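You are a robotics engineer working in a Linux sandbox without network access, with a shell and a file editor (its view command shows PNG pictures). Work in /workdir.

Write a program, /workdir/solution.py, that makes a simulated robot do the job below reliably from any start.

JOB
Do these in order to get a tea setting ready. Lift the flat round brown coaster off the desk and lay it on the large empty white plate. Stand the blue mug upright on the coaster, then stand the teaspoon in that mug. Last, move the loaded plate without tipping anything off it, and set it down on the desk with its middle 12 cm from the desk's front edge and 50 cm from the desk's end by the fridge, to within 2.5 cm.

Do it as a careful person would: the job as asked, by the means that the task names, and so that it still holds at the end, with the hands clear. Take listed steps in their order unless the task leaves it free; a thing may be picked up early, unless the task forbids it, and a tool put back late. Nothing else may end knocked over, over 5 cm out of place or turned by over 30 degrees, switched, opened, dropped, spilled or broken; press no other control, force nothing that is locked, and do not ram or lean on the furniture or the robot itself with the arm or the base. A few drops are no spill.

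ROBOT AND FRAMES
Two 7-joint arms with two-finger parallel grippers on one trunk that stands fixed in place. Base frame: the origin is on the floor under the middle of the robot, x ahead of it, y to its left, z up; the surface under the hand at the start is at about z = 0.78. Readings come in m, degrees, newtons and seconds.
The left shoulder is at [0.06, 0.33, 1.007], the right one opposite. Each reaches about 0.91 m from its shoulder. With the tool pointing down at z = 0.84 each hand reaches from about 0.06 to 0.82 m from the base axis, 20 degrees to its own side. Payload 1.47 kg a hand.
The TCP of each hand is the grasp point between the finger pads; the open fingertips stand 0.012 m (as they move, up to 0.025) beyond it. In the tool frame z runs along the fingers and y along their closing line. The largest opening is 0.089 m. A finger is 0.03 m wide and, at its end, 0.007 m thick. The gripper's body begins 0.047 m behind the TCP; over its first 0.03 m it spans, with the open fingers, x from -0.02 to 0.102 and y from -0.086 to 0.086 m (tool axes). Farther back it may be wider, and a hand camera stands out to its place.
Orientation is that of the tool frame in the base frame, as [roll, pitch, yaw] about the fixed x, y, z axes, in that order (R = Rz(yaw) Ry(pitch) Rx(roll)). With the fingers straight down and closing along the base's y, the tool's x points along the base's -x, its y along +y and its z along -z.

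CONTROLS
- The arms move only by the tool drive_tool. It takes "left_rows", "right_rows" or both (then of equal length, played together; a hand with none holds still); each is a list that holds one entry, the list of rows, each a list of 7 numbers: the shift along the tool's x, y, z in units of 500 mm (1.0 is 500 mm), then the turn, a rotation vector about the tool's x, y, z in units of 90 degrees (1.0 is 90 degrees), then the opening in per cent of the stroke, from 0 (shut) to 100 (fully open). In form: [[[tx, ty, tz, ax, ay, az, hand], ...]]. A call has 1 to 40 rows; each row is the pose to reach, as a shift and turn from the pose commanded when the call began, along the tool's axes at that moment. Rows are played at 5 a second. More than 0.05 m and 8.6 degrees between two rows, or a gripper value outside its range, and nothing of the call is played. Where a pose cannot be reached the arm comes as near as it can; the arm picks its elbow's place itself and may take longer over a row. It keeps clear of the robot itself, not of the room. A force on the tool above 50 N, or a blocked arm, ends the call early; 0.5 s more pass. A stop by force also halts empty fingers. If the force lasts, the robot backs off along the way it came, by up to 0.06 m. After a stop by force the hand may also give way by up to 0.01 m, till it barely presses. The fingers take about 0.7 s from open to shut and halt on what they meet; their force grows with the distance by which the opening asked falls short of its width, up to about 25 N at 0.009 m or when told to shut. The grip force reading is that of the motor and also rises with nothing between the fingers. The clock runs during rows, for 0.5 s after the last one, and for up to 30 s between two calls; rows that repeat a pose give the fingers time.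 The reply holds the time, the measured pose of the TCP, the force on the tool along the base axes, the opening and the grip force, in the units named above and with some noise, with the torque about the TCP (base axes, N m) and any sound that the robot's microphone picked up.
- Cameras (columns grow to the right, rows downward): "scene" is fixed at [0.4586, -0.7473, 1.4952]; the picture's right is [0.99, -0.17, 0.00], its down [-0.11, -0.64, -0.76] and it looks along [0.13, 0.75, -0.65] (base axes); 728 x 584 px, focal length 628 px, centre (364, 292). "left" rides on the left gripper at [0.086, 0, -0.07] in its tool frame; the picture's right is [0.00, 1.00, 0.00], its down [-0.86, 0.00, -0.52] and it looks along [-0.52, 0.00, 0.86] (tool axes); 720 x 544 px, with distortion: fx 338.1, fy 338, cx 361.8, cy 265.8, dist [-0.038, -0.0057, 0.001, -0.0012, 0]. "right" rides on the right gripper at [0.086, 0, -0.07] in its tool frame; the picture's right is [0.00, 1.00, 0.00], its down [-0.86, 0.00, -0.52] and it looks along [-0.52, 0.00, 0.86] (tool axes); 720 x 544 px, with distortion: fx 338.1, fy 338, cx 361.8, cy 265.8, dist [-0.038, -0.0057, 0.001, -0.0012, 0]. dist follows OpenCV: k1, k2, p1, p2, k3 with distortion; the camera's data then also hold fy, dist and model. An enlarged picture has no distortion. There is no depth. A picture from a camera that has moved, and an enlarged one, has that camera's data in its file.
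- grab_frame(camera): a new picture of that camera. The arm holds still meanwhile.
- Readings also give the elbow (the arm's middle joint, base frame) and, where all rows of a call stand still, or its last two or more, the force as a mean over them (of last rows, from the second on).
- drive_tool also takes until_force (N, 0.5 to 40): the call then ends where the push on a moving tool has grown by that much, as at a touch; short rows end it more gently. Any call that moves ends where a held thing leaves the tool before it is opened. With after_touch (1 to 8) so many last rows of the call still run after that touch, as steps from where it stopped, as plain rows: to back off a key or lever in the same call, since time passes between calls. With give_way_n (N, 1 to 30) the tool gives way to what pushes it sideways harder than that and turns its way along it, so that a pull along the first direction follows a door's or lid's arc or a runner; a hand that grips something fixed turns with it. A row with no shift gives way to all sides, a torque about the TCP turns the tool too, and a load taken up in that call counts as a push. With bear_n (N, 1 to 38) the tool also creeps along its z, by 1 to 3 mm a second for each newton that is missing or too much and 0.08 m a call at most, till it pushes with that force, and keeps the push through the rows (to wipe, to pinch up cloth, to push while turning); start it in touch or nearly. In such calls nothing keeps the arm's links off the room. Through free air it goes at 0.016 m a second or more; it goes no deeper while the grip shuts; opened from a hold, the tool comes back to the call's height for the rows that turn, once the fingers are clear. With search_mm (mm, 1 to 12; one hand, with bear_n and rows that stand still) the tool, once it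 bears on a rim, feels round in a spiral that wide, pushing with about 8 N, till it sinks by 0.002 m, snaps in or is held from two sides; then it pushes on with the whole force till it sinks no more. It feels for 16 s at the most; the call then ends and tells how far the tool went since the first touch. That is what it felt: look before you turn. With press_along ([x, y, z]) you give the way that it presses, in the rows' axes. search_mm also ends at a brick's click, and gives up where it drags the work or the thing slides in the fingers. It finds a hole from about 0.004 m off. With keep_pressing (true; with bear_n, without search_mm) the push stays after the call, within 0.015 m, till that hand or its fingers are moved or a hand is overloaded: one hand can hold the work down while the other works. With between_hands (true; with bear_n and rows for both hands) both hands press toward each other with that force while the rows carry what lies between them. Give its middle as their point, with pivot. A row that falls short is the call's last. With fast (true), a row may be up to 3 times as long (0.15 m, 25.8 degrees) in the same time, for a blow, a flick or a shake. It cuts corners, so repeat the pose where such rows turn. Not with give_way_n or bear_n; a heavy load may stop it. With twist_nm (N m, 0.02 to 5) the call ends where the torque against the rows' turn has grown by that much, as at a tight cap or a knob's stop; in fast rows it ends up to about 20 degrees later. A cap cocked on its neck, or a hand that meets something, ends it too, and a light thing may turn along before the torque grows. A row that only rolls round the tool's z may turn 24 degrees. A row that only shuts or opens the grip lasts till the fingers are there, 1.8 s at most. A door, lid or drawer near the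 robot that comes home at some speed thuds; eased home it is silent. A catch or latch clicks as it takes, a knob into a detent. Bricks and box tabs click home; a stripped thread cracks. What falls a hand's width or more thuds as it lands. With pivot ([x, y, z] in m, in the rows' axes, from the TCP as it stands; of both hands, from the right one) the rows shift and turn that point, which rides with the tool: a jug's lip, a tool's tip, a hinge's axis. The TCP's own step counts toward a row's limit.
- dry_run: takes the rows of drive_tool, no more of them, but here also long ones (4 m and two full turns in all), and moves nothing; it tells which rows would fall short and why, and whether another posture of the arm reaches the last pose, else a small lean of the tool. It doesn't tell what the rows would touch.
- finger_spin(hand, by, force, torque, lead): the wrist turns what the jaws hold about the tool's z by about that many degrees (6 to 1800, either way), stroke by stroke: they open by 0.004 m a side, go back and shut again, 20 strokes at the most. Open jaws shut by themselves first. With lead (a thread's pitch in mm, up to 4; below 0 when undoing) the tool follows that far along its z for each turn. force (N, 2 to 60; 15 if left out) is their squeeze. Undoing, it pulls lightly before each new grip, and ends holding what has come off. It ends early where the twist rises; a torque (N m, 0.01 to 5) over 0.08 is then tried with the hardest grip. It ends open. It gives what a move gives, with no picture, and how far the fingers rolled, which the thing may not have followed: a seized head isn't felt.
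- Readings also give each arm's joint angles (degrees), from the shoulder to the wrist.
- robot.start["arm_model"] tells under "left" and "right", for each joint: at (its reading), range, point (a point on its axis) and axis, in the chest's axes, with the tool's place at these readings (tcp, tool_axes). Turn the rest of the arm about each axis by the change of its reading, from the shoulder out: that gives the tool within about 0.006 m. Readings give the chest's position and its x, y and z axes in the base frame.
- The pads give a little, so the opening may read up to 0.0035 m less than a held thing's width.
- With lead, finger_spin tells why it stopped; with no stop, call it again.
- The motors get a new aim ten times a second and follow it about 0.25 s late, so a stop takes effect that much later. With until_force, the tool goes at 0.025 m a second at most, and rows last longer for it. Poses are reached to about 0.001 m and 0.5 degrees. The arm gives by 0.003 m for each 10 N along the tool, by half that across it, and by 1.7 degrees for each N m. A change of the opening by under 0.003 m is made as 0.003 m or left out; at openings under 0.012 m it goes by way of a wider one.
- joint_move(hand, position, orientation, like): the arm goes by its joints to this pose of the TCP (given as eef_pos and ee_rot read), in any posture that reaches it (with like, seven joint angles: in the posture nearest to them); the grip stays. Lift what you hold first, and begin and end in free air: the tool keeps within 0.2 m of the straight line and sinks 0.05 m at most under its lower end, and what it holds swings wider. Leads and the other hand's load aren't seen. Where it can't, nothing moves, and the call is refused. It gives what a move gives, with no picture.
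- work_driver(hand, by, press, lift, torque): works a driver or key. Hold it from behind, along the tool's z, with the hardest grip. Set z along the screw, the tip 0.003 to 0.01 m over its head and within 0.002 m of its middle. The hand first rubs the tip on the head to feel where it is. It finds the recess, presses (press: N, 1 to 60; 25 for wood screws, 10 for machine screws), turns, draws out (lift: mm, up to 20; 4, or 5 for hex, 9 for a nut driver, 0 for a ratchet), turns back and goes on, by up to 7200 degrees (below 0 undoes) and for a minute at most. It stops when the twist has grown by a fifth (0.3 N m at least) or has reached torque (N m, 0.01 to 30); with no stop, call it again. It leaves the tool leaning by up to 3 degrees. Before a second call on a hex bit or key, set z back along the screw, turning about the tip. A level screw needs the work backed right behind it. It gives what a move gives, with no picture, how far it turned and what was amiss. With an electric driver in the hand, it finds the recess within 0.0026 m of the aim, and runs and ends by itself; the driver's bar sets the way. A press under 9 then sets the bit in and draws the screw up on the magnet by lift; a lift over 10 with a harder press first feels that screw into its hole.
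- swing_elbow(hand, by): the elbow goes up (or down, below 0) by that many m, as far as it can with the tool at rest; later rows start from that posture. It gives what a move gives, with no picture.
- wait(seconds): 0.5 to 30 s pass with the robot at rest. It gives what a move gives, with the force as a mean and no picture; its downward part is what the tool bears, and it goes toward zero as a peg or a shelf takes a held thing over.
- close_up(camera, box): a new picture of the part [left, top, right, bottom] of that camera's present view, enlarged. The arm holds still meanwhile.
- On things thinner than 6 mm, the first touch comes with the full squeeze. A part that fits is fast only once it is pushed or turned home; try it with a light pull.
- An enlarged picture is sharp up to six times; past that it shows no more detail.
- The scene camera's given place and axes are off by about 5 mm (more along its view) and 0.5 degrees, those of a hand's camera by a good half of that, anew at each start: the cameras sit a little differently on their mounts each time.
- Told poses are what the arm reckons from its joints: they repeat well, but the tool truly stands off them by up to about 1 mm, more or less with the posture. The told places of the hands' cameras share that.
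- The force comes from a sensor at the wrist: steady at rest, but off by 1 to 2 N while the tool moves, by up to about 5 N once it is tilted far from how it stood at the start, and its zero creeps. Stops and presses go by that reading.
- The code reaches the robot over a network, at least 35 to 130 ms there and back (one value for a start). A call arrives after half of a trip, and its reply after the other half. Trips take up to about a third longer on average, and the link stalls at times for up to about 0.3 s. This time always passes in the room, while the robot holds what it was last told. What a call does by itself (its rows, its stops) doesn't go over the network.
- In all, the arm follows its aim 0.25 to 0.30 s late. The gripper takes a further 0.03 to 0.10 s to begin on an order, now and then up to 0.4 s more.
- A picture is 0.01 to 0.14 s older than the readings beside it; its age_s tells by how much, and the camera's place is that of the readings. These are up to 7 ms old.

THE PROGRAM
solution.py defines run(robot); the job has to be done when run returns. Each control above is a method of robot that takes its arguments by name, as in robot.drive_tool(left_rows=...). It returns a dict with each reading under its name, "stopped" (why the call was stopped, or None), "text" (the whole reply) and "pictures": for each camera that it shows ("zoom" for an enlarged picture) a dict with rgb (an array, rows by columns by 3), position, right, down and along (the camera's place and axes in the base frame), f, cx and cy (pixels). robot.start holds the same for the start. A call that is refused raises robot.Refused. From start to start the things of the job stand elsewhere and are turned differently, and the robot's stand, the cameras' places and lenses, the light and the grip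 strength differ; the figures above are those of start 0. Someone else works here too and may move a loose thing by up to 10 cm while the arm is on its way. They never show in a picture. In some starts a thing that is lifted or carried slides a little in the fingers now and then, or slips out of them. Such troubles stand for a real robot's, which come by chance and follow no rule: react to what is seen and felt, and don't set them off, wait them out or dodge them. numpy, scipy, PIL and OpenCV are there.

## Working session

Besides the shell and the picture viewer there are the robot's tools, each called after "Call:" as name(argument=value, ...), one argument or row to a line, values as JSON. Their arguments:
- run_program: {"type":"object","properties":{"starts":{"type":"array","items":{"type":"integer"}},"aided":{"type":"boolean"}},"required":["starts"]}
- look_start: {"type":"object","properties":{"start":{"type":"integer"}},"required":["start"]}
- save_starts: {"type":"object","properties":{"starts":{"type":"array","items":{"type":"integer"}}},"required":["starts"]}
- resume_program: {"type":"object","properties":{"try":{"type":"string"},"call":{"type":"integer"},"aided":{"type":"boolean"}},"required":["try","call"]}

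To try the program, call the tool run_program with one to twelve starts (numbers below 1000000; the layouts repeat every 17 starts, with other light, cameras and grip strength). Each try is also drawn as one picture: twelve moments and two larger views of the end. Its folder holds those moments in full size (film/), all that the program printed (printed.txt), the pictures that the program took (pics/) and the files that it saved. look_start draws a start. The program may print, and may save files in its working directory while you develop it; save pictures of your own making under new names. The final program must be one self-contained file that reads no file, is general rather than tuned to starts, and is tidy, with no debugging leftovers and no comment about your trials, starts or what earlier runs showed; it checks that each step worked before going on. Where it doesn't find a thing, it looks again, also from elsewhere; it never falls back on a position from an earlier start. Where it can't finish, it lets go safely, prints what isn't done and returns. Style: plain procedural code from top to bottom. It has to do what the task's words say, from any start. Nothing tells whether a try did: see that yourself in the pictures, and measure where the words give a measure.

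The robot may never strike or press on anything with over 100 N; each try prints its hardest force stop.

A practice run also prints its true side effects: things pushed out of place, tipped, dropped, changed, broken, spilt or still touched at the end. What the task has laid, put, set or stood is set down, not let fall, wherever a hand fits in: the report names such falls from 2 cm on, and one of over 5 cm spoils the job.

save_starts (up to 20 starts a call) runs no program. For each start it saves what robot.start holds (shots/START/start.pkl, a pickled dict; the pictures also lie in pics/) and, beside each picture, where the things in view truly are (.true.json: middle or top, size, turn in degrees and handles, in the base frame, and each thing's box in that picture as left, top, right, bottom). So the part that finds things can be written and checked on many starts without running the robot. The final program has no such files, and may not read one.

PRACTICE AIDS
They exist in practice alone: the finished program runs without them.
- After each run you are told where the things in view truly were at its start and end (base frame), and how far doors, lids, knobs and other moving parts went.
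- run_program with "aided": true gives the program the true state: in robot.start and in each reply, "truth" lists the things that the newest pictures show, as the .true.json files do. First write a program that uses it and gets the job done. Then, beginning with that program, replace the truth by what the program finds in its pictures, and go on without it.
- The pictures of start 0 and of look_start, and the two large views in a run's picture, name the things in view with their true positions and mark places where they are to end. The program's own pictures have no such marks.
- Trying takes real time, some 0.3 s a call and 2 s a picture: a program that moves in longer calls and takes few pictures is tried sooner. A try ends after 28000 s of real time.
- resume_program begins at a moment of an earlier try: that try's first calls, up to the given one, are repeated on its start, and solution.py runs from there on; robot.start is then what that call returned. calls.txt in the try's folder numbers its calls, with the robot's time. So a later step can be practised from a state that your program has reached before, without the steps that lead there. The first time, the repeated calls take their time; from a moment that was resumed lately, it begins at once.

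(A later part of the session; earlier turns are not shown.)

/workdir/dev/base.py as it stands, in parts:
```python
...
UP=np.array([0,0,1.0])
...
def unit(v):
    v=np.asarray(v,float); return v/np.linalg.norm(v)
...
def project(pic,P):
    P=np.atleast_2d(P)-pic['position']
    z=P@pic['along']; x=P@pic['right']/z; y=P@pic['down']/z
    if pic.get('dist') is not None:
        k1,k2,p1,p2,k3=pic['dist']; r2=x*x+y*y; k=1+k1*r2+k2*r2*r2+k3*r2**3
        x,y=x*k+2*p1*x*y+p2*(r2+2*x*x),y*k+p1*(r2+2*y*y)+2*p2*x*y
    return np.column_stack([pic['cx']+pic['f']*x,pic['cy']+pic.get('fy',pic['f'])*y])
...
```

Call:
resume_program(
  try="004_start0",
  call=3,
  aided=true,
)

```text
start 0: the program ran to its end; ended at 16 s after 7 calls; force stops 0; side effects: coaster was dragged, not carried; picture: runs/005_start0/film.png
truly, at the start (base frame, m): coaster middle [0.482, 0.204, 0.783], turned -38.0 degrees; side plate middle [0.594, -0.025, 0.79], turned 81.0 degrees; mug middle [0.917, 0.137, 0.827], turned -160.0 degrees; teaspoon middle [0.523, -0.289, 0.787], turned -159.0 degrees; desk top fridge end top [0.69, 0.21, 0.78], turned -90.0 degrees
truly, at the end (base frame, m): coaster middle [0.446, 0.246, 0.783], turned -37.0 degrees; side plate middle [0.594, -0.025, 0.79], turned 81.0 degrees; mug middle [0.917, 0.137, 0.827], turned -160.0 degrees; teaspoon middle [0.523, -0.289, 0.787], turned -159.0 degrees; desk top fridge end top [0.69, 0.21, 0.78], turned -90.0 degrees; wide desk drawer middle [0.552, 0.224, 0.67], slid to 0.0 (shut 0.0, open 0.34); green rag middle [0.453, 0.509, 0.787], its own corners [[0.347, 0.581, 0.783], [0.349, 0.566, 0.79], [0.526, 0.6, 0.79], [0.525, 0.603, 0.783]], 53% lying open; chair seat middle [0.449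, 0.282, 0.461], turned to 0.0 degrees (shut 0.0, open 360.0)
truly, parts that move: wide desk drawer slides from 0 (shut) to 340 (open) mm: 0 at the start, 0 to 0 on the way, 0 at the end; chair seat turns from 0 (shut) to 360 (open) degrees: 0 at the start, 0 to 0 on the way, 0 at the end
    coaster {'centre': [0.45, 0.269, 0.783], 'yaw': -37.0, 'tilt': 0, 'foot_top_z': [0.78, 0.786]}
    coaster {'centre': [0.452, 0.267, 0.783], 'yaw': -37.0, 'tilt': 0, 'foot_top_z': [0.78, 0.786]}
a t 11.3 p [0.4947, 0.267, 0.8137] rot [152.4, -0.1, -10.0] F [-0.1, 1.7, 3.9] T [0.02, -0.03, -0.01] o 0.0252 g 0.1 q [1.7, 13.6, -4.5, 128.9, 37.4, 50.6, -40.2]  
a t 11.3 p [0.4718, 0.1426, 0.8115] rot [-151.8, 0.1, -10.0] F [-0.3, 0.2, 0.1] T [-0.02, -0.04, -0.03] o 0.0249 g 0.1 q [52.7, 30.8, -5.4, 109.3, 49.4, 22.8, 15.3]  
sq t 13.3 p [0.4905, 0.2503, 0.8116] rot [152.0, -0.2, -10.0] F [0.5, 1.6, 3.8] T [0.04, 0.0, -0.05] o 0.0255 g 0.0 q [2.8, 13.2, -3.3, 130.2, 38.8, 49.1, -39.6]  
a t 13.3 p [0.4738, 0.1576, 0.8108] rot [-152.3, 0.1, -10.0] F [-0.5, 0.3, 0.1] T [-0.03, -0.07, -0.05] o 0.0249 g 0.1 q [54.2, 32.8, -6.4, 106.3, 47.3, 23.7, 18.5]  
    coaster {'centre': [0.447, 0.247, 0.783], 'yaw': -37.0, 'tilt': 0, 'foot_top_z': [0.78, 0.786]}
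    coaster {'centre': [0.446, 0.246, 0.783], 'yaw': -37.0, 'tilt': 0, 'foot_top_z': [0.78, 0.786]}
```

```bash
cd /workdir; cat > dev/t2.py <<'E'
exec(open('dev/base.py').read())
import pickle,json
def pic(i,c='scene'): return pickle.load(open(f'shots/{i}/start.pkl','rb'))['pictures'][c]
def ray(p,u,v): return unit(p['along']+p['right']*(u-p['cx'])/p['f']+p['down']*(v-p['cy'])/p['f'])
def tri(L):
    A=np.zeros((3,3)); b=np.zeros(3)
    for i,u,v in L:
        p=pic(i); d=ray(p,u,v); M=np.eye(3)-np.outer(d,d); A+=M; b+=M@p['position']
    X=np.linalg.solve(A,b); return X,[np.round(project(pic(i),X)[0]-[u,v]) for i,u,v in L]
print('chair far top',tri([(8,317,163),(13,346,178),(15,474,96),(9,331,168)]))
print('fridge hinge',tri([(8,402,147),(9,405,148),(15,595,102)]))
def onz(i,u,v,z=0.78):
    p=pic(i); d=ray(p,u,v); return p['position']+d*(z-p['position'][2])/d[2]
print('back corner',onz(8,2085-1456,181),onz(9,637,771-584),onz(13,1389-728,209),onz(14,2121-1456,170))
# hand shape from the side view in run 3 / start 0
j=json.load(open('runs/003_start0/pics/001_zoom.json')); p={k:np.array(v) if isinstance(v,list) else v for k,v in j.items()}
im=cv2.imread('runs/003_start0/pics/001_zoom.png'); print(im.shape,j)
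tcp=np.array([0.3689,-0.1318,1.1516])
for x in np.arange(-0.08,0.121,0.02):
    for z in np.arange(-0.24,0.03,0.02):
        u=project(p,tcp+[-x,0,-z])[0].astype(int); cv2.circle(im,tuple(u),2,(0,0,255) if abs(x)<1e-6 or abs(z)<1e-6 else (0,255,255),-1)
cv2.imwrite('dev/m.png',(255*(im/255.)**.7).astype(np.uint8))
E
python3 dev/t2.py
```

```text
chair far top (array([0.2485, 0.4651, 0.8064]), [array([5., 5.]), array([-5., -4.]), array([ 2., -1.]), array([-0.,  0.])])
fridge hinge (array([0.3954, 0.8097, 0.6916]), [array([-1.,  3.]), array([ 5., -0.]), array([-2., -4.])])
back corner [1.0405 0.644  0.78  ] [1.0386 0.6304 0.78  ] [1.0494 0.6073 0.78  ] [1.0452 0.6059 0.78  ]
(584, 728, 3) {'position': [0.4586, -0.7473, 1.4952], 'right': [0.9856, -0.169, 0.0], 'down': [-0.1092, -0.6369, -0.7631], 'along': [0.129, 0.7522, -0.6462], 'f': 1232.7, 'cx': 714.3, 'cy': 573.0, 'age_s': 0.052}
```

View /workdir/dev/m.png

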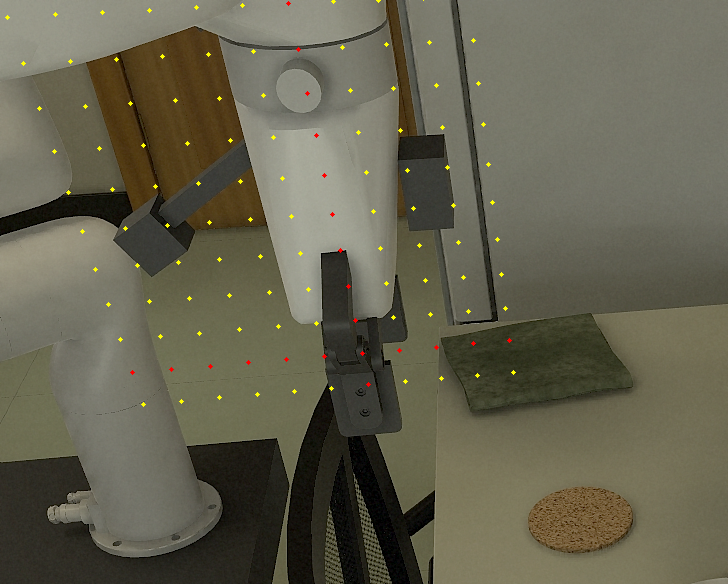

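```bash
cd /workdir; cat > dev/data.py <<'E'
import pickle,json,glob,os,numpy as np,cv2
def start(i):
    s=pickle.load(open(f'/workdir/shots/{i}/start.pkl','rb')); T={}
    for cam in ['scene','left','right']:
        for t in json.load(open(f'/workdir/shots/{i}/pics/000_{cam}.true.json'))['things']: T[t['name']]=t
    return s,T
def hd(a): return np.array([np.cos(np.radians(a)),np.sin(np.radians(a)),0.0])
def mug_axis(t): return np.array(t['centre'])-0.019*hd(t['yaw'])
def loadpic(f):
    j=json.load(open(f[:-4]+'.json')); p={k:np.array(v) if isinstance(v,list) else v for k,v in j.items()}
    p['rgb']=cv2.imread(f)[:,:,::-1].copy(); return p
E
cat > dev/t3.py <<'E'
exec(open('dev/base.py').read()); exec(open('dev/data.py').read())
def col(p,P):
    u=project(p,P)[0].astype(int); im=p['rgb']
    if not(4<u[0]<im.shape[1]-4 and 4<u[1]<im.shape[0]-4): return '     -        '
    c=im[u[1]-2:u[1]+3,u[0]-2:u[0]+3].reshape(-1,3).mean(0)+2
    return '%3d %5.2f %5.2f'%(c[1],np.log(c[0]/c[1]),np.log(c[2]/c[1]))
print('desk | coaster | plate | mug | rag   (G, log R/G, log B/G)')
for i in range(0,17):
    s,T=start(i); dx,dy=np.array(T['desk top fridge end']['top'][:2])-[0.69,0.21]
    for c in (('scene','right') if i%2 else ('scene','left')):
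        p=s['pictures'][c]; pl=np.array(T['side plate']['centre']); m=mug_axis(T['mug']); d=p['position']-m; d[2]=0
        im=p['rgb'].astype(float); u=project(p,pl+[0,-0.14,-.01])[0].astype(int); pa=im[u[1]-6:u[1]+6,u[0]-6:u[0]+6,1]; nz=(pa-cv2.GaussianBlur(pa,(0,0),2)).std() if pa.size else 0
        print(i,c[0],col(p,pl+[0,-0.14,-.01]),'|',col(p,T['coaster']['centre']),'|',col(p,pl),'|',col(p,m+unit(d)*0.039-UP*.01),'|',col(p,[0.74+dx,-0.32+dy,0.81]),'noise %.1f'%nz)
E
python3 dev/t3.py
```

```text
desk | coaster | plate | mug | rag   (G, log R/G, log B/G)
0 s  75  0.05 -0.33 |  61  0.32 -0.65 |  97  0.05 -0.26 |  24 -0.98  0.57 |  47 -0.19 -0.00 noise 1.6
0 l  76  0.05 -0.36 |  61  0.34 -0.71 | 100  0.07 -0.27 |  22 -0.91  0.50 |  37 -0.18 -0.04 noise 1.3
1 s  91  0.03 -0.32 |  57  0.29 -0.61 |  98  0.04 -0.23 |  29 -0.81  0.47 |  54 -0.18 -0.02 noise 1.4
1 r  85  0.04 -0.31 |  53  0.30 -0.62 |  92  0.04 -0.22 |  29 -0.83  0.49 |  33 -0.24  0.01 noise 1.4
2 s  90  0.06 -0.37 |  56  0.35 -0.72 |  97  0.07 -0.28 |  26 -0.74  0.44 |  45 -0.19 -0.06 noise 2.1
2 l  98  0.04 -0.36 |  62  0.31 -0.70 | 109  0.05 -0.25 |  29 -0.92  0.49 |  35 -0.21 -0.06 noise 0.7
3 s  68  0.03 -0.35 |  53  0.30 -0.73 |  98  0.04 -0.26 |  24 -0.81  0.40 |  37 -0.18 -0.10 noise 2.0
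3 r  67  0.03 -0.38 |  52  0.31 -0.71 |  96  0.04 -0.27 |  18  0.06 -0.36 |  31 -0.26 -0.04 noise 1.9
4 s 103  0.02 -0.33 |  60  0.29 -0.69 | 110  0.04 -0.25 |  26 -0.30  0.21 |  43 -0.19 -0.09 noise 1.0
4 l 111  0.03 -0.35 |  67  0.29 -0.68 | 117  0.04 -0.28 |  24 -0.89  0.49 |  44 -0.21 -0.03 noise 0.8
5 s  75  0.09 -0.36 |  49  0.34 -0.75 |  89  0.08 -0.28 |  26 -0.63  0.37 |  35 -0.15 -0.11 noise 2.7
5 r  84  0.02 -0.36 |  56  0.28 -0.69 |  98  0.03 -0.26 |  25  0.03 -0.29 |  31 -0.21 -0.06 noise 0.8
6 s  77  0.00 -0.37 |  66  0.26 -0.64 | 103  0.01 -0.26 |  27 -0.86  0.46 |  45 -0.22 -0.09 noise 1.4
6 l  82 -0.05 -0.33 |  70  0.20 -0.62 |  67 -0.05 -0.25 |  31 -1.01  0.52 |  41 -0.31 -0.02 noise 0.9
7 s  59  0.04 -0.38 |  45  0.30 -0.73 |  91  0.04 -0.28 |  24 -0.79  0.44 |  38 -0.20 -0.07 noise 6.3
7 r  64  0.04 -0.41 |  52  0.27 -0.69 | 100  0.03 -0.27 |  32 -0.84  0.49 |  42 -0.24 -0.01 noise 1.9
8 s  67  0.04 -0.33 |  63  0.32 -0.68 | 100  0.06 -0.25 |  21 -0.80  0.47 |  39 -0.18 -0.06 noise 0.9
8 l  59  0.00 -0.35 |  57  0.28 -0.66 |  87  0.02 -0.26 |  18 -1.00  0.55 |  19 -0.28 -0.01 noise 1.7
9 s  83  0.10 -0.37 |  53  0.38 -0.74 |  94  0.10 -0.28 |  27 -0.70  0.46 |  41 -0.12 -0.07 noise 0.8
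9 r  72  0.07 -0.37 |  51  0.32 -0.73 |  81  0.08 -0.27 |  24 -0.82  0.47 |  28 -0.20 -0.06 noise 2.2
10 s  72  0.01 -0.37 |  51  0.30 -0.70 |  81  0.03 -0.27 |  16 -0.24  0.12 |  24 -0.28 -0.09 noise 2.2
10 l  86  0.01 -0.34 |  63  0.28 -0.64 | 101  0.01 -0.24 |  26 -0.86  0.49 |  14 -0.41  0.01 noise 2.6
11 s  85  0.05 -0.37 |  64  0.32 -0.66 | 100  0.05 -0.26 |  25 -0.96  0.50 |  44 -0.19 -0.07 noise 2.1
11 r  95  0.05 -0.38 |  78  0.31 -0.60 | 110  0.05 -0.26 |  43 -0.19  0.18 |  23  0.08 -0.38 noise 2.0
12 s  81  0.08 -0.27 |  63  0.34 -0.64 |  92  0.08 -0.27 |  19 -0.15  0.07 |  36 -0.12 -0.15 noise 13.4
12 l  49 -0.16 -0.15 |  84  0.29 -0.62 |  19  0.05 -0.46 |  27 -0.85  0.49 |  24 -0.28 -0.03 noise 2.8
13 s  71  0.06 -0.44 |  75  0.32 -0.65 |  99  0.08 -0.31 |  31 -0.69  0.41 |  47 -0.15 -0.10 noise 2.2
13 r  62  0.09 -0.44 |  62  0.35 -0.72 |  88  0.09 -0.30 |  30 -0.69  0.39 |  27 -0.20 -0.04 noise 2.2
14 s  86  0.03 -0.38 |  63  0.30 -0.71 | 100  0.04 -0.28 |  27 -0.74  0.40 |  39 -0.18 -0.10 noise 2.2
14 l 101  0.04 -0.39 |  77  0.28 -0.67 | 116  0.04 -0.29 |  36 -0.83  0.41 |  48 -0.20 -0.07 noise 0.9
15 s  57  0.05 -0.35 |  52  0.32 -0.68 |  79  0.05 -0.27 |  29 -0.26  0.26 |  33 -0.18 -0.10 noise 2.0
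15 r  57  0.05 -0.39 |  62  0.32 -0.67 |  82  0.07 -0.28 |  24 -0.84  0.46 |  29 -0.21 -0.07 noise 7.0
16 s  75  0.09 -0.34 |  56  0.36 -0.72 |  99  0.10 -0.27 |  21 -0.66  0.43 |  28 -0.11 -0.18 noise 1.8
16 l  82  0.12 -0.40 |  63  0.37 -0.70 | 100  0.13 -0.30 |  27 -0.69  0.40 |  17 -0.16 -0.11 noise 1.6
```

Call:
save_starts(
  starts=[17,18,19,20,21,22,23,24,25,26,27,28,29,30,31,32,33],
)

```text
shots/17: start.pkl, pics/000_scene.true.json, pics/000_right.true.json, pics/000_left.true.json
shots/18: start.pkl, pics/000_scene.true.json, pics/000_right.true.json, pics/000_left.true.json
shots/19: start.pkl, pics/000_scene.true.json, pics/000_right.true.json, pics/000_left.true.json
shots/20: start.pkl, pics/000_scene.true.json, pics/000_right.true.json, pics/000_left.true.json
shots/21: start.pkl, pics/000_scene.true.json, pics/000_right.true.json, pics/000_left.true.json
shots/22: start.pkl, pics/000_scene.true.json, pics/000_right.true.json, pics/000_left.true.json
shots/23: start.pkl, pics/000_scene.true.json, pics/000_right.true.json, pics/000_left.true.json
shots/24: start.pkl, pics/000_scene.true.json, pics/000_right.true.json, pics/000_left.true.json
shots/25: start.pkl, pics/000_scene.true.json, pics/000_right.true.json, pics/000_left.true.json
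shots/26: start.pkl, pics/000_scene.true.json, pics/000_right.true.json, pics/000_left.true.json
shots/27: start.pkl, pics/000_scene.true.json, pics/000_right.true.json, pics/000_left.true.json
shots/28: start.pkl, pics/000_scene.true.json, pics/000_right.true.json, pics/000_left.true.json
shots/29: start.pkl, pics/000_scene.true.json, pics/000_right.true.json, pics/000_left.true.json
shots/30: start.pkl, pics/000_scene.true.json, pics/000_right.true.json, pics/000_left.true.json
shots/31: start.pkl, pics/000_scene.true.json, pics/000_right.true.json, pics/000_left.true.json
shots/32: start.pkl, pics/000_scene.true.json, pics/000_right.true.json, pics/000_left.true.json
shots/33: start.pkl, pics/000_scene.true.json, pics/000_right.true.json, pics/000_left.true.json
```

Call:
save_starts(
  starts=[34,35,36,37,38,39,40,41,42,43,44,45,46,47,48,49,50],
)

```text
shots/34: start.pkl, pics/000_scene.true.json, pics/000_right.true.json, pics/000_left.true.json
shots/35: start.pkl, pics/000_scene.true.json, pics/000_right.true.json, pics/000_left.true.json
shots/36: start.pkl, pics/000_scene.true.json, pics/000_right.true.json, pics/000_left.true.json
shots/37: start.pkl, pics/000_scene.true.json, pics/000_right.true.json, pics/000_left.true.json
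shots/38: start.pkl, pics/000_scene.true.json, pics/000_right.true.json, pics/000_left.true.json
shots/39: start.pkl, pics/000_scene.true.json, pics/000_right.true.json, pics/000_left.true.json
shots/40: start.pkl, pics/000_scene.true.json, pics/000_right.true.json, pics/000_left.true.json
shots/41: start.pkl, pics/000_scene.true.json, pics/000_right.true.json, pics/000_left.true.json
shots/42: start.pkl, pics/000_scene.true.json, pics/000_right.true.json, pics/000_left.true.json
shots/43: start.pkl, pics/000_scene.true.json, pics/000_right.true.json, pics/000_left.true.json
shots/44: start.pkl, pics/000_scene.true.json, pics/000_right.true.json, pics/000_left.true.json
shots/45: start.pkl, pics/000_scene.true.json, pics/000_right.true.json, pics/000_left.true.json
shots/46: start.pkl, pics/000_scene.true.json, pics/000_right.true.json, pics/000_left.true.json
shots/47: start.pkl, pics/000_scene.true.json, pics/000_right.true.json, pics/000_left.true.json
shots/48: start.pkl, pics/000_scene.true.json, pics/000_right.true.json, pics/000_left.true.json
shots/49: start.pkl, pics/000_scene.true.json, pics/000_right.true.json, pics/000_left.true.json
shots/50: start.pkl, pics/000_scene.true.json, pics/000_right.true.json, pics/000_left.true.json
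```

```bash
cd /workdir; cat > dev/p0_head.py <<'E'
"""Tea setting: coaster onto the plate, mug onto the coaster, teaspoon into the mug, plate to its place.

The coaster is wider than the jaws, so it is carried between the lower pads of both hands. The mug is
pinched by its wall, the teaspoon by the end of its handle, and the loaded plate by its rim with both hands.
Lengths are in metres, angles in degrees, and places in the base frame unless said otherwise.
"""
import cv2
import numpy as np
from scipy.spatial.transform import Rotation

HANDS = ("left", "right")
UP = np.array([0.0, 0.0, 1.0])

FROM_FRONT, FROM_END = 0.12, 0.50
DESK_HEIGHT = 0.78
DESK_AREA = (0.25, 1.10, -0.80, 0.70)
COASTER_R, COASTER_H = 0.050, 0.006
PLATE_R, PLATE_H, PLATE_FLOOR = 0.099, 0.020, 0.006
MUG_R, MUG_H, HANDLE_R = 0.039, 0.095, 0.077
SPOON_L = 0.140

STROKE = 0.0888
FINGER_W, FINGER_T = 0.030, 0.006

# What is known during one run: the robot, its last readings, and where things were last seen.
S = {}


class GiveUp(Exception):
    """A step could not be done."""


# ---------------------------------------------------------------- geometry

def unit(v):
    return np.asarray(v, float) / np.linalg.norm(v)


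def heading(yaw):
    return np.array([np.cos(np.radians(yaw)), np.sin(np.radians(yaw)), 0.0])


def bearing(v):
    return float(np.degrees(np.arctan2(v[1], v[0])))


def wrap(angle):
    return (angle + 180.0) % 360.0 - 180.0


def turn(axis, angle):
    return cv2.Rodrigues(np.asarray(axis, float) * np.radians(angle))[0]


def at(place, height):
    """The point that high above the desk."""
    return np.array([place[0], place[1], S["desk"] + height])


def apart(a, b):
    return float(np.hypot(a[0] - b[0], a[1] - b[1]))


def tilted(yaw, tilt):
    """Tool axes with the fingers swung from straight down toward yaw, the camera ahead and on top."""
    return turn(UP, yaw) @ turn([0, 1, 0], -tilt) @ np.diag([1.0, -1.0, -1.0])


def tip_length(opening):
    """How far the fingertips stand beyond the TCP; they swing on links as they shut."""
    return np.sqrt(0.055 ** 2 - (opening / 2 - 0.0089) ** 2) - 0.030


# ---------------------------------------------------------------- readings and the arm's model

def pose(hand):
    r = S["readings"]
    return (np.array(r[hand + "_eef_pos"], float),
            Rotation.from_euler("xyz", r[hand + "_ee_rot"], degrees=True).as_matrix())


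def reading(hand, name):
    return np.array(S["readings"][hand + "_" + name], float)


def load_arms(start):
    axes, chest = np.array(start["chest axes"]).T, np.array(start["chest position"])
    S["arm"] = {}
    for hand in HANDS:
        m = start["arm_model"][hand]
        u, _, v = np.linalg.svd(axes @ np.array(m["tool_axes"]).T)
        S["arm"][hand] = {"at": np.array(m["at"]), "range": np.array(m["range"]),
                          "axis": [unit(axes @ a) for a in m["axis"]],
                          "point": [axes @ p + chest for p in m["point"]],
                          "tcp": axes @ m["tcp"] + chest, "tool": u @ v}


def forward(hand, joints):
    """The tool's place and axes, and each joint's axis and point, at these joint angles."""
    arm = S["arm"][hand]
    rot, shift, axes, points = np.eye(3), np.zeros(3), [], []
    for axis, point, change in zip(arm["axis"], arm["point"], joints - arm["at"]):
        axes.append(rot @ axis)
        points.append(rot @ point + shift)
        step = turn(axis, change)
        shift = shift + rot @ (point - step @ point)
        rot = rot @ step
    return rot @ arm["tcp"] + shift, rot @ arm["tool"], np.array(axes), np.array(points)


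E
cat > dev/p1_see.py <<'E'
# ---------------------------------------------------------------- pictures

def project(pic, points):
    """Pixels of points; those behind the camera land far outside the picture."""
    d = np.asarray(points, float) - pic["position"]
    depth = np.maximum(d @ pic["along"], 1e-3)
    x, y = d @ pic["right"] / depth, d @ pic["down"] / depth
    if pic.get("dist") is not None:
        k1, k2, p1, p2, k3 = pic["dist"]
        r2 = np.minimum(x * x + y * y, 2.5)
        k = 1 + k1 * r2 + k2 * r2 ** 2 + k3 * r2 ** 3
        a, b = np.clip(x, -2, 2), np.clip(y, -2, 2)
        x, y = x * k + 2 * p1 * a * b + p2 * (r2 + 2 * a * a), y * k + p1 * (r2 + 2 * b * b) + 2 * p2 * a * b
    pixels = np.stack([pic["cx"] + pic["f"] * x, pic["cy"] + pic.get("fy", pic["f"]) * y], -1)
    return np.clip(pixels, -9000, 9000)


def hand_parts(opening):
    """Corners of the convex parts of a hand, in the tool frame: fingers, links, body, camera."""
    half, tip = opening / 2, tip_length(opening)
    parts = []
    for s in (1, -1):
        finger = [(half - 0.001, tip + 0.001), (half + 0.008, tip + 0.001), (half - 0.001, tip - 0.04),
                  (half + 0.014, tip - 0.04)]
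        links = [(half, tip - 0.036), (half + 0.016, tip - 0.03), (half + 0.043, tip - 0.058),
                 (half + 0.04, -0.06), (half / 2, -0.055)]
        for outline in (finger, links):
            parts.append([(x, s * y, z) for x in (-0.0165, 0.0165) for y, z in outline])
    parts.append([(x, y, z) for x in (-0.022, 0.022) for y in (-0.06, 0.06) for z in (-0.046, -0.06)])
    parts.append([(x, y, z) for x in (-0.06, 0.04) for y in (-0.05, 0.05) for z in (-0.07, -0.17)])
    parts.append([(x, y, z) for x in (0.03, 0.108) for y in (-0.022, 0.022) for z in (-0.05, -0.11)])
    return [np.array(p) for p in parts]


def unhidden(pic, camera):
    """Mask of the pixels that the robot itself does not cover."""
    mask = np.ones(pic["rgb"].shape[:2], np.uint8)
    cube = np.array([(x, y, z) for x in (-1, 1) for y in (-1, 1) for z in (-1, 1)])
    for hand in HANDS:
        p, R = pose(hand)
        parts = [p + part @ R.T for part in hand_parts(float(reading(hand, "opening")))]
        if hand == camera:
            parts = parts[:5]
        else:
            chain = [*forward(hand, reading(hand, "joint angles"))[3][[0, 3, 4, 6]], p - 0.18 * R[:, 2]]
            parts += [np.vstack([a + 0.055 * cube, b + 0.055 * cube]) for a, b in zip(chain, chain[1:])]
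        for part in parts:
            part = part[(part - pic["position"]) @ pic["along"] > 0.01]
            if len(part) > 2:
                cv2.fillConvexPoly(mask, cv2.convexHull(project(pic, part).astype(np.int32)), 0)
    return cv2.erode(mask, np.ones((9, 9), np.uint8), borderType=cv2.BORDER_CONSTANT, borderValue=0)


def grid(area, step, height):
    x, y = np.meshgrid(np.arange(area[0], area[1], step), np.arange(area[2], area[3], step), indexing="ij")
    return np.stack([x, y, np.full_like(x, S["desk"] + height)], -1)


def around(place, reach):
    return place[0] - reach, place[0] + reach, place[1] - reach, place[1] + reach


def sample(pic, points):
    """Colours at an array (rows, columns, 3) of points, and which of them are in plain view."""
    pixels = project(pic, points).astype(np.float32)
    return (cv2.remap(pic["colour"], pixels, None, cv2.INTER_LINEAR, borderMode=cv2.BORDER_REPLICATE),
            cv2.remap(pic["free"], pixels, None, cv2.INTER_NEAREST).astype(np.float32))


def develop(pic, camera):
    """Add log brightness, redness and blueness, each taken against the desk as that camera shows it."""
    pic = {k: np.asarray(v) if isinstance(v, list) else v for k, v in pic.items()}
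    r, g, b = cv2.split(np.log(cv2.GaussianBlur(pic["rgb"].astype(np.float32), (0, 0), 0.8) + 2))
    pic["colour"] = cv2.merge([(r + g + b) / 3, r - g, b - g])
    pic["free"] = unhidden(pic, camera)
    if camera not in S["desk colour"]:
        colour, seen = sample(pic, grid((0.42, 0.9, -0.4, 0.45), 0.005, 0))
        if seen.mean() > 0.1:
            S["desk colour"][camera] = np.median(colour[seen > 0], axis=0)
    pic["colour"] -= S["desk colour"].get(camera, np.median(pic["colour"], axis=(0, 1)))
    return pic


def ramp(x, low, high):
    return np.clip((x - low) / (high - low), 0, 1).astype(np.float32)


def spread(image, kernel):
    return cv2.filter2D(image, -1, kernel.astype(np.float32), borderType=cv2.BORDER_CONSTANT)


def offsets(reach, step):
    n = int(reach / step) + 1
    return np.mgrid[-n:n + 1, -n:n + 1] * step


def ring_mean(value, seen, inner, outer, step):
    """Mean of value over the visible part of a ring about each cell, and the visible share of that ring."""
    r = np.hypot(*offsets(outer, step))
    kernel = (r >= inner) & (r <= outer)
    kernel = kernel / kernel.sum()
    share = spread(seen, kernel)
    return spread(value * seen, kernel) / np.maximum(share, 0.15), share


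def circle_votes(colour, seen, radius, step, contrast):
    """For each cell, how much of the visible circle about it runs along an edge."""
    smooth = cv2.GaussianBlur(colour * np.float32([1, 1.5, 1.5]), (0, 0), 0.9)
    gx, gy = cv2.Sobel(smooth, -1, 0, 1) / 8, cv2.Sobel(smooth, -1, 1, 0) / 8
    size = np.sqrt((gx * gx + gy * gy).sum(-1)) + 1e-6
    weight = seen * size / (size + contrast) / size ** 2
    x, y = offsets(radius + 3 * step, step)
    kernel = np.exp(-((np.hypot(x, y) - radius) / (1.2 * step)) ** 2)
    kernel /= kernel.sum()
    twice = 2 * np.arctan2(y, x)
    votes = (spread((gx * gx - gy * gy).sum(-1) * weight, kernel * np.cos(twice))
             + spread(2 * (gx * gy).sum(-1) * weight, kernel * np.sin(twice)))
    return votes / np.maximum(spread(seen, kernel), 0.3)


def peak(score):
    return np.unravel_index(np.argmax(score), score.shape)


# ---------------------------------------------------------------- finding things
# Each finder searches an area of one picture and gives the best match with a score of up to 1.

def find_coaster(pic, area, step, base=0.0):
    points = grid(area, step, base + COASTER_H)
    colour, seen = sample(pic, points)
    cork = ramp(colour[..., 1], 0.07, 0.17) * ramp(-colour[..., 2], 0.08, 0.2)
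    inside, share = ring_mean(cork, seen, 0, COASTER_R - 0.003, step)
    outside, _ = ring_mean(cork, seen, COASTER_R + 0.005, COASTER_R + 0.015, step)
    edge = circle_votes(cv2.merge([cork] * 3), seen, COASTER_R, step, 0.15)
    score = (inside - outside) * ramp(share, 0.2, 0.4) * (0.5 + edge.clip(0, 0.7) / 1.4)
    best = peak(score)
    return {"at": points[best], "score": float(score[best])}


def find_plate(pic, area, step, base=0.0):
    points = grid(area, step, base + PLATE_H - 0.001)
    colour, seen = sample(pic, points)
    tint = cv2.GaussianBlur(colour[..., 2], (0, 0), 0.002 / step)
    plain = ramp(-np.abs(colour[..., 1]), -0.16, -0.08) * ramp(-np.abs(tint - 0.07), -0.25, -0.15)
    inside, share = ring_mean(tint, seen * plain, PLATE_R - 0.025, PLATE_R - 0.004, step)
    outside, _ = ring_mean(tint, seen * plain, PLATE_R + 0.004, PLATE_R + 0.025, step)
    score = (ramp(inside - outside, 0.0, 0.05) * ramp(share, 0.1, 0.3)
             * circle_votes(colour, seen, PLATE_R, step, 0.008))
    best = peak(score)
    return {"at": points[best], "score": float(score[best])}


def blueness(colour):
    return colour[..., 2] - colour[..., 1]


def find_mug(pic, area, step, base=0.0):
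    """The upright mug: a round white mouth on top of a blue wall."""
    points = grid(area, step, base + MUG_H - 0.001)
    colour, seen = sample(pic, points)
    mouth, _ = ring_mean(ramp(blueness(colour), 0.7, 1.1), seen, 0, MUG_R - 0.008, step)
    rim = circle_votes(colour, seen, MUG_R - 0.002, step, 0.02) * (1 - mouth)
    cells = np.argsort(-rim, axis=None)[:4000]
    tops = points.reshape(-1, 3)[cells]
    facing = np.arctan2(*(pic["position"] - tops).T[[1, 0]])[:, None] + np.radians(np.arange(-50, 51, 20))
    ring = MUG_R * np.stack([np.cos(facing), np.sin(facing), 0 * facing], -1)
    wall = np.concatenate([tops[:, None] + ring - UP * down for down in (0.015, 0.04, 0.06, 0.08)], 1)
    colour, seen = sample(pic, wall)
    blue = (ramp(blueness(colour), 0.6, 1.0) * seen).sum(1) / np.maximum(seen.sum(1), 6)
    score = rim.ravel()[cells] * blue
    best = int(np.argmax(score))
    return {"at": tops[best], "score": float(score[best])}


def handle_votes(pic, top):
    """For each of 72 bearings, the evidence that the mug's handle points that way."""
    arc = np.radians(np.arange(-60, 61, 15))
    out, down = MUG_R + 0.032 * np.cos(arc), 0.042 - 0.027 * np.sin(arc)
    points = top + np.array([np.outer(out, heading(a)) - np.outer(down, UP) for a in range(0, 360, 5)])
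    colour, seen = sample(pic, points)
    body = [top + (MUG_R + 0.004) * heading(a) - UP * z for a in range(0, 360, 20) for z in (-0.002, MUG_H)]
    outline = cv2.convexHull(project(pic, body).astype(np.float32))
    clear = [[cv2.pointPolygonTest(outline, (float(u), float(v)), False) < 0 for u, v in row]
             for row in project(pic, points)]
    return ((ramp(blueness(colour), 0.25, 0.6) - 0.4) * seen * clear).mean(1)


def spoon_shape(x, y, grow=0.0):
    """Bowl and handle of the teaspoon, with its middle at the origin and the bowl toward +x."""
    bowl = ((x - 0.047) / (0.023 + grow)) ** 2 + (y / (0.0145 + grow)) ** 2 < 1
    handle = (x > -SPOON_L / 2 - grow) & (x < 0.026) & (np.abs(y) < 0.003 - 0.02 * x + grow)
    return bowl, handle & ~bowl


def find_spoon(pic, area, step, base=0.0, yaws=range(0, 360, 6)):
    """The lying teaspoon: a spoon-shaped patch of glints and dark streaks on a plain ground."""
    points = grid(area, step, base + 0.008)
    colour, seen = sample(pic, points)
    light = np.clip(colour[..., 0] * 60 + 160, 0, 255).astype(np.uint8)
    ground = cv2.medianBlur(light, int(0.025 / step) * 2 + 1).astype(np.float32)
    streaks = cv2.morphologyEx(light, cv2.MORPH_GRADIENT, np.ones((3, 3), np.uint8)) / 60
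    odd = np.maximum(ramp(np.abs(light - ground) / 60, 0.08, 0.3), ramp(streaks, 0.15, 0.4)) * seen
    foreign = np.maximum(odd, ramp(np.abs(blueness(colour)), 0.25, 0.45) * seen)
    foreign = np.maximum(foreign, ramp(160 - ground, 50, 70) * seen)
    x, y = offsets(SPOON_L / 2 + 0.025, step)
    best = {"at": points[0, 0], "yaw": 0.0, "score": -1.0}
    for yaw in yaws:
        c, s, _ = heading(yaw)
        u, v = c * x + s * y, c * y - s * x
        bowl, handle = spoon_shape(u, v)
        border = np.any(spoon_shape(u, v, 0.02), 0) & ~np.any(spoon_shape(u, v, 0.004), 0)
        score = (np.sqrt((spread(odd, bowl / bowl.sum()) * spread(odd, handle / handle.sum())).clip(0))
                 - 1.3 * spread(foreign + 0.3 * (1 - seen), border / border.sum()))
        cell = peak(score)
        if score[cell] > best["score"]:
            best = {"at": points[cell], "yaw": float(yaw), "score": float(score[cell])}
    return best


def find_edge(pic, start, outward, length, span):
    """The straight edge of the desk that is met going from start toward the bearing outward.

    The edge is followed over span to either side. It gives a point on it, its outward bearing and a score.
    """
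    step, best = 0.002, {"score": -1.0}
    out, side = np.meshgrid(np.arange(0, length, step), np.arange(-span, span, 2 * step), indexing="ij")
    for yaw in outward + np.arange(-15, 15.1, 0.5):
        points = at(start, 0) + out[..., None] * heading(yaw) + side[..., None] * heading(yaw + 90)
        colour, seen = sample(pic, points)
        colour = cv2.blur(colour, (3, 1))
        inner, outer = colour[:-3], colour[3:]
        desk = ramp(-np.abs(inner[..., 1:]).sum(-1), -0.25, -0.12) * ramp(inner[..., 0], -1.0, -0.6)
        change = np.maximum(inner[..., 0] - outer[..., 0], 1.5 * np.abs(inner - outer)[..., 1:].sum(-1))
        both = seen[:-3] * seen[3:]
        count = np.maximum(both.sum(1), 0.4 * both.shape[1])
        score = (desk * change / (change + 0.15) * both).sum(1) / count
        row = int(np.argmax(score))
        if score[row] > best["score"]:
            best = {"at": at(start, 0) + heading(yaw) * (row + 1.5) * step, "yaw": yaw, "score": float(score[row])}
    return best


E
cat > dev/t4.py <<'E'
import sys,time
for f in('p0_head','p1_see','data'): exec(open(f'dev/{f}.py').read())
np.set_printoptions(precision=3,suppress=True,linewidth=200)
ids=range(int(sys.argv[1]),int(sys.argv[2]))
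for i in ids:
    s,T=start(i); S.clear(); S.update({'readings':s,'desk':0.78,'desk colour':{}}); load_arms(s)
    for c in('scene','left','right'):
        pic=develop(s['pictures'][c],c); o=f'{i:2d} {c[0]}'
        if i<3: cv2.imwrite(f'dev/mask{i}{c}.png',(pic['rgb'][:,:,::-1]*(1.5)+(1-pic['free'][...,None])*np.array([0,0,90])).clip(0,255).astype(np.uint8))
        for n,f,tr in(('c',find_coaster,T['coaster']['centre']),('p',find_plate,T['side plate']['centre']),('m',find_mug,mug_axis(T['mug'])),('s',find_spoon,T['teaspoon']['centre'])):
            t=time.time(); r=f(pic,DESK_AREA,0.002 if n!='s' else 0.0025); e=(r['at']-tr)[:2]*1000
            o+=' | %s %.2f %4.0f %4.0f'%(n,r['score'],*e)
            if n=='s': o+=' %4.0f'%wrap(r['yaw']-T['teaspoon']['yaw'])
            if n=='m': v=handle_votes(pic,r['at']); o+=' h%4.0f %.2f'%(wrap(5*np.argmax(v)-T['mug']['yaw']),v.max())
        print(o,flush=True)
E
time python3 dev/t4.py 0 17
```

```text
 0 s | c 1.00    8  -26 | p 0.89    4  -15 | m 0.71    1  -19 h  -5 0.35 | s 0.80    2  -11   -3
 0 l | c 1.00   -2    0 | p 0.87   -2   -1 | m 0.54    3   -3 h 160 0.00 | s 0.73   -8    4    3
 0 r | c 1.00   -2   -4 | p 0.90    0    1 | m 0.56    3    3 h 160 0.00 | s 0.77   -3    1    3
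 1 s | c 0.95    7   19 | p 0.77    4   17 | m 0.68   10   20 h   1 0.56 | s 0.87    4    4    0
 1 l | c 1.00   -5   -7 | p 0.86   -2   -5 | m 0.47    2   -4 h-144 0.00 | s 0.73   -9  917 -132
 1 r | c 1.00   -1   -5 | p 0.90    0    1 | m 0.62   -0    2 h   1 0.54 | s 0.93   -4    7    0
 2 s | c 1.00    6   -8 | p 0.85    8   -4 | m 0.67    7    3 h   1 0.59 | s 0.84   11   -4   -1
 2 l | c 1.00   -4    2 | p 0.87   -4    4 | m 0.64   -1    1 h -19 0.00 | s 0.62 -229  266 -163
 2 r | c 1.00   -2   -8 | p 0.90    0    0 | m 0.04 -135 -633 h  86 0.55 | s 0.82   -2    9   -1
 3 s | c 1.00  -11    4 | p 0.82  -11    8 | m 0.65   -9   12 h   3 0.50 | s 0.70  388  565  -82
 3 l | c 1.00   -5   -4 | p 0.84   -3   -6 | m 0.70    5   -2 h  13 0.00 | s 0.69   80 1118 -124
 3 r | c 1.00   -3   -2 | p 0.89   -3    0 | m 0.02  -63 -514 h 133 0.13 | s 0.57 -348  190  -70
 4 s | c 1.00    0    3 | p 0.85    0   -1 | m 0.22    3    0 h  -1 0.47 | s 0.85    5   -2   -2
 4 l | c 1.00   -6   -1 | p 0.86   -4    1 | m 0.62   -3   -2 h  -1 0.47 | s 0.75  248 1111  -50
 4 r | c 1.00    0    3 | p 0.84    2    1 | m 0.06  -57  -44 h 134 0.00 | s 0.87    0    1    4
 5 s | c 1.00   -7   -8 | p 0.85   -4   -3 | m 0.64   -7   -2 h   3 0.56 | s 0.82    0   -8   -1
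 5 l | c 1.00   -5    2 | p 0.87   -4   -1 | m 0.67   -3    2 h 158 0.00 | s 0.69  275  924   11
 5 r | c 1.00   -3   -2 | p 0.88    0   -1 | m 0.01  -29 -508 h 158 0.00 | s 0.89   -2    2   -1
 6 s | c 1.00    4   -4 | p 0.87    4   -2 | m 0.72    4    2 h   3 0.43 | s 0.86    3   -1   -3
 6 l | c 1.00   -8   -4 | p 0.89   -8    0 | m 0.71  -10   -2 h   3 0.25 | s 0.67 -119  839   21
 6 r | c 1.00   -2    2 | p 0.88    0    2 | m 0.01 -480   30 h  13 0.00 | s 0.61   -7    4   -3
 7 s | c 1.00   -7    1 | p 0.84   -5    3 | m 0.69   -4   10 h -30 0.00 | s 0.76   -2   -2    7
 7 l | c 1.00   -5   -3 | p 0.92   -1   -3 | m 0.68    4   -2 h   0 0.37 | s 0.74   -2    0   -5
 7 r | c 1.00   -7   -3 | p 0.92   -5   -1 | m 0.62    0    0 h -90 0.00 | s 0.82   -2    3    1
 8 s | c 1.00  -11   10 | p 0.86  -10   10 | m 0.68   -8   19 h  -3 0.49 | s 0.80   -7    5   -4
 8 l | c 1.00   -1    0 | p 0.89    0    0 | m 0.49   -2    3 h 152 0.00 | s 0.69  318  978   32
 8 r | c 1.00   -3    0 | p 0.90   -2    2 | m 0.02 -200 -589 h -93 0.28 | s 0.89   -4    3    2
 9 s | c 1.00   -7    0 | p 0.87   -6    2 | m 0.63   -3    8 h -38 0.00 | s 0.69  645   10   37
 9 l | c 1.00   -9    8 | p 0.31  368   74 | m 0.71   -5   10 h   7 0.27 | s 0.66  532  938  -53
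 9 r | c 1.00   -1   -6 | p 0.86    0   -2 | m 0.61   -1   -0 h -88 0.00 | s 0.80    2    3    1
10 s | c 1.00  -20    2 | p 0.78  -21    6 | m 0.56  -21    8 h  -3 0.51 | s 0.86  -14    8   -1
10 l | c 1.00    4    0 | p 0.84    5    0 | m 0.65    7   -2 h -38 0.07 | s 0.71  246 1088 -163
10 r | c 1.00   -2  -10 | p 0.88    1   -2 | m 0.64   -5   -2 h   7 0.46 | s 0.74    4    3   -1
11 s | c 1.00    4   -7 | p 0.84    2   -6 | m 0.60    2   -2 h  -2 0.50 | s 0.86    2   -9    1
11 l | c 1.00    0    3 | p 0.90    2    4 | m 0.64    2    4 h   3 0.58 | s 0.66 -208 1004   79
11 r | c 1.00   -8   -1 | p 0.89  -10    0 | m 0.56  -10   -2 h 143 0.00 | s 0.81  -10    9    1
12 s | c 1.00   -7  -22 | p 0.83   -6  -27 | m 0.62   -4  -21 h   1 0.60 | s 0.85   -9  -30    2
12 l | c 1.00    1    2 | p 0.82    2   -1 | m 0.54    6   -1 h   1 0.00 | s 0.79    1    3    2
12 r | c 1.00   -7   -4 | p 0.89   -4   -3 | m 0.64   -4    1 h  -4 0.42 | s 0.86   -6   -5    2
13 s | c 1.00   13  -12 | p 0.87    4   -3 | m 0.58    7   -6 h   0 0.41 | s 0.82   11    0    0
13 l | c 1.00   -3   -2 | p 0.93   -2   -5 | m 0.49    3   -2 h  -5 0.00 | s 0.75  263 1108  -36
13 r | c 1.00   -3   -2 | p 0.90   -2   -1 | m 0.64    1    2 h  -5 0.36 | s 0.86    1    3    0
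14 s | c 1.00   -2  -12 | p 0.86   -5   -7 | m 0.67   -0  -10 h   3 0.51 | s 0.86   -3  -10    0
14 l | c 1.00   -8   -4 | p 0.88   -7   -1 | m 0.57  -12   -2 h   3 0.00 | s 0.75  289  955  -30
14 r | c 1.00    0   -2 | p 0.88    1    1 | m 0.46   10    2 h   3 0.00 | s 0.90    2    2    0
15 s | c 1.00   -4  -18 | p 0.79   -7  -15 | m 0.33   -6  -15 h   1 0.59 | s 0.89   -7  -16    0
15 l | c 1.00    0   -6 | p 0.84    1   -9 | m 0.59    6   -7 h-164 0.00 | s 0.71    1   -8   -6
15 r | c 1.00   -4  -10 | p 0.85   -3   -3 | m 0.61   -6   -7 h  -4 0.20 | s 0.79   -2    2    0
16 s | c 1.00   -7   -3 | p 0.77   -6  -11 | m 0.66   -2   -9 h   0 0.32 | s 0.86   -6  -10    1
16 l | c 1.00    1   -1 | p 0.87    0   -1 | m 0.63    6   -3 h -15 0.00 | s 0.71  157  935  -71
16 r | c 1.00   -7  -11 | p 0.89   -6   -3 | m 0.61   -4   -3 h -15 0.00 | s 0.69   -8    5   -5
real	1m23.212s
user	1m21.609s
sys	0m2.022s
```

```bash
cd /workdir; ls dev; cat > dev/t5.py <<'E'
import sys
for f in('p0_head','p1_see','data'): exec(open(f'dev/{f}.py').read())
tiles=[]
for i,c in ((1,'left'),(3,'right'),(9,'scene'),(4,'left'),(3,'scene'),(6,'right')):
    s,T=start(i); S.clear(); S.update({'readings':s,'desk':0.78,'desk colour':{}}); load_arms(s)
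    pic=develop(s['pictures'][c],c); r=find_spoon(pic,DESK_AREA,0.0025)
    im=(255*(pic['rgb'][:,:,::-1]/255.)**.7+(1-pic['free'][...,None])*np.array([0,0,50])).clip(0,255).astype(np.uint8).copy()
    for P,col in((r['at'],(0,255,255)),(T['teaspoon']['centre'],(0,255,0))): cv2.circle(im,tuple(project(pic,P).astype(int).tolist()),25,col,1)
    tiles.append(cv2.resize(im,(560,430)))
cv2.imwrite('dev/m.png',np.vstack([np.hstack(tiles[:3]),np.hstack(tiles[3:])]))
E
python3 dev/t5.py
```

```text
base.py
data.py
e1.py
e2.py
e3.py
e4.py
left0.png
left1.png
left2.png
m.png
mask0left.png
mask0right.png
mask0scene.png
mask1left.png
mask1right.png
mask1scene.png
mask2left.png
mask2right.png
mask2scene.png
mont.py
ov.py
p0_head.py
p1_see.py
right0.png
right1.png
right2.png
scene0.png
scene1.png
scene2.png
t1.py
t2.py
t3.py
t4.py
```

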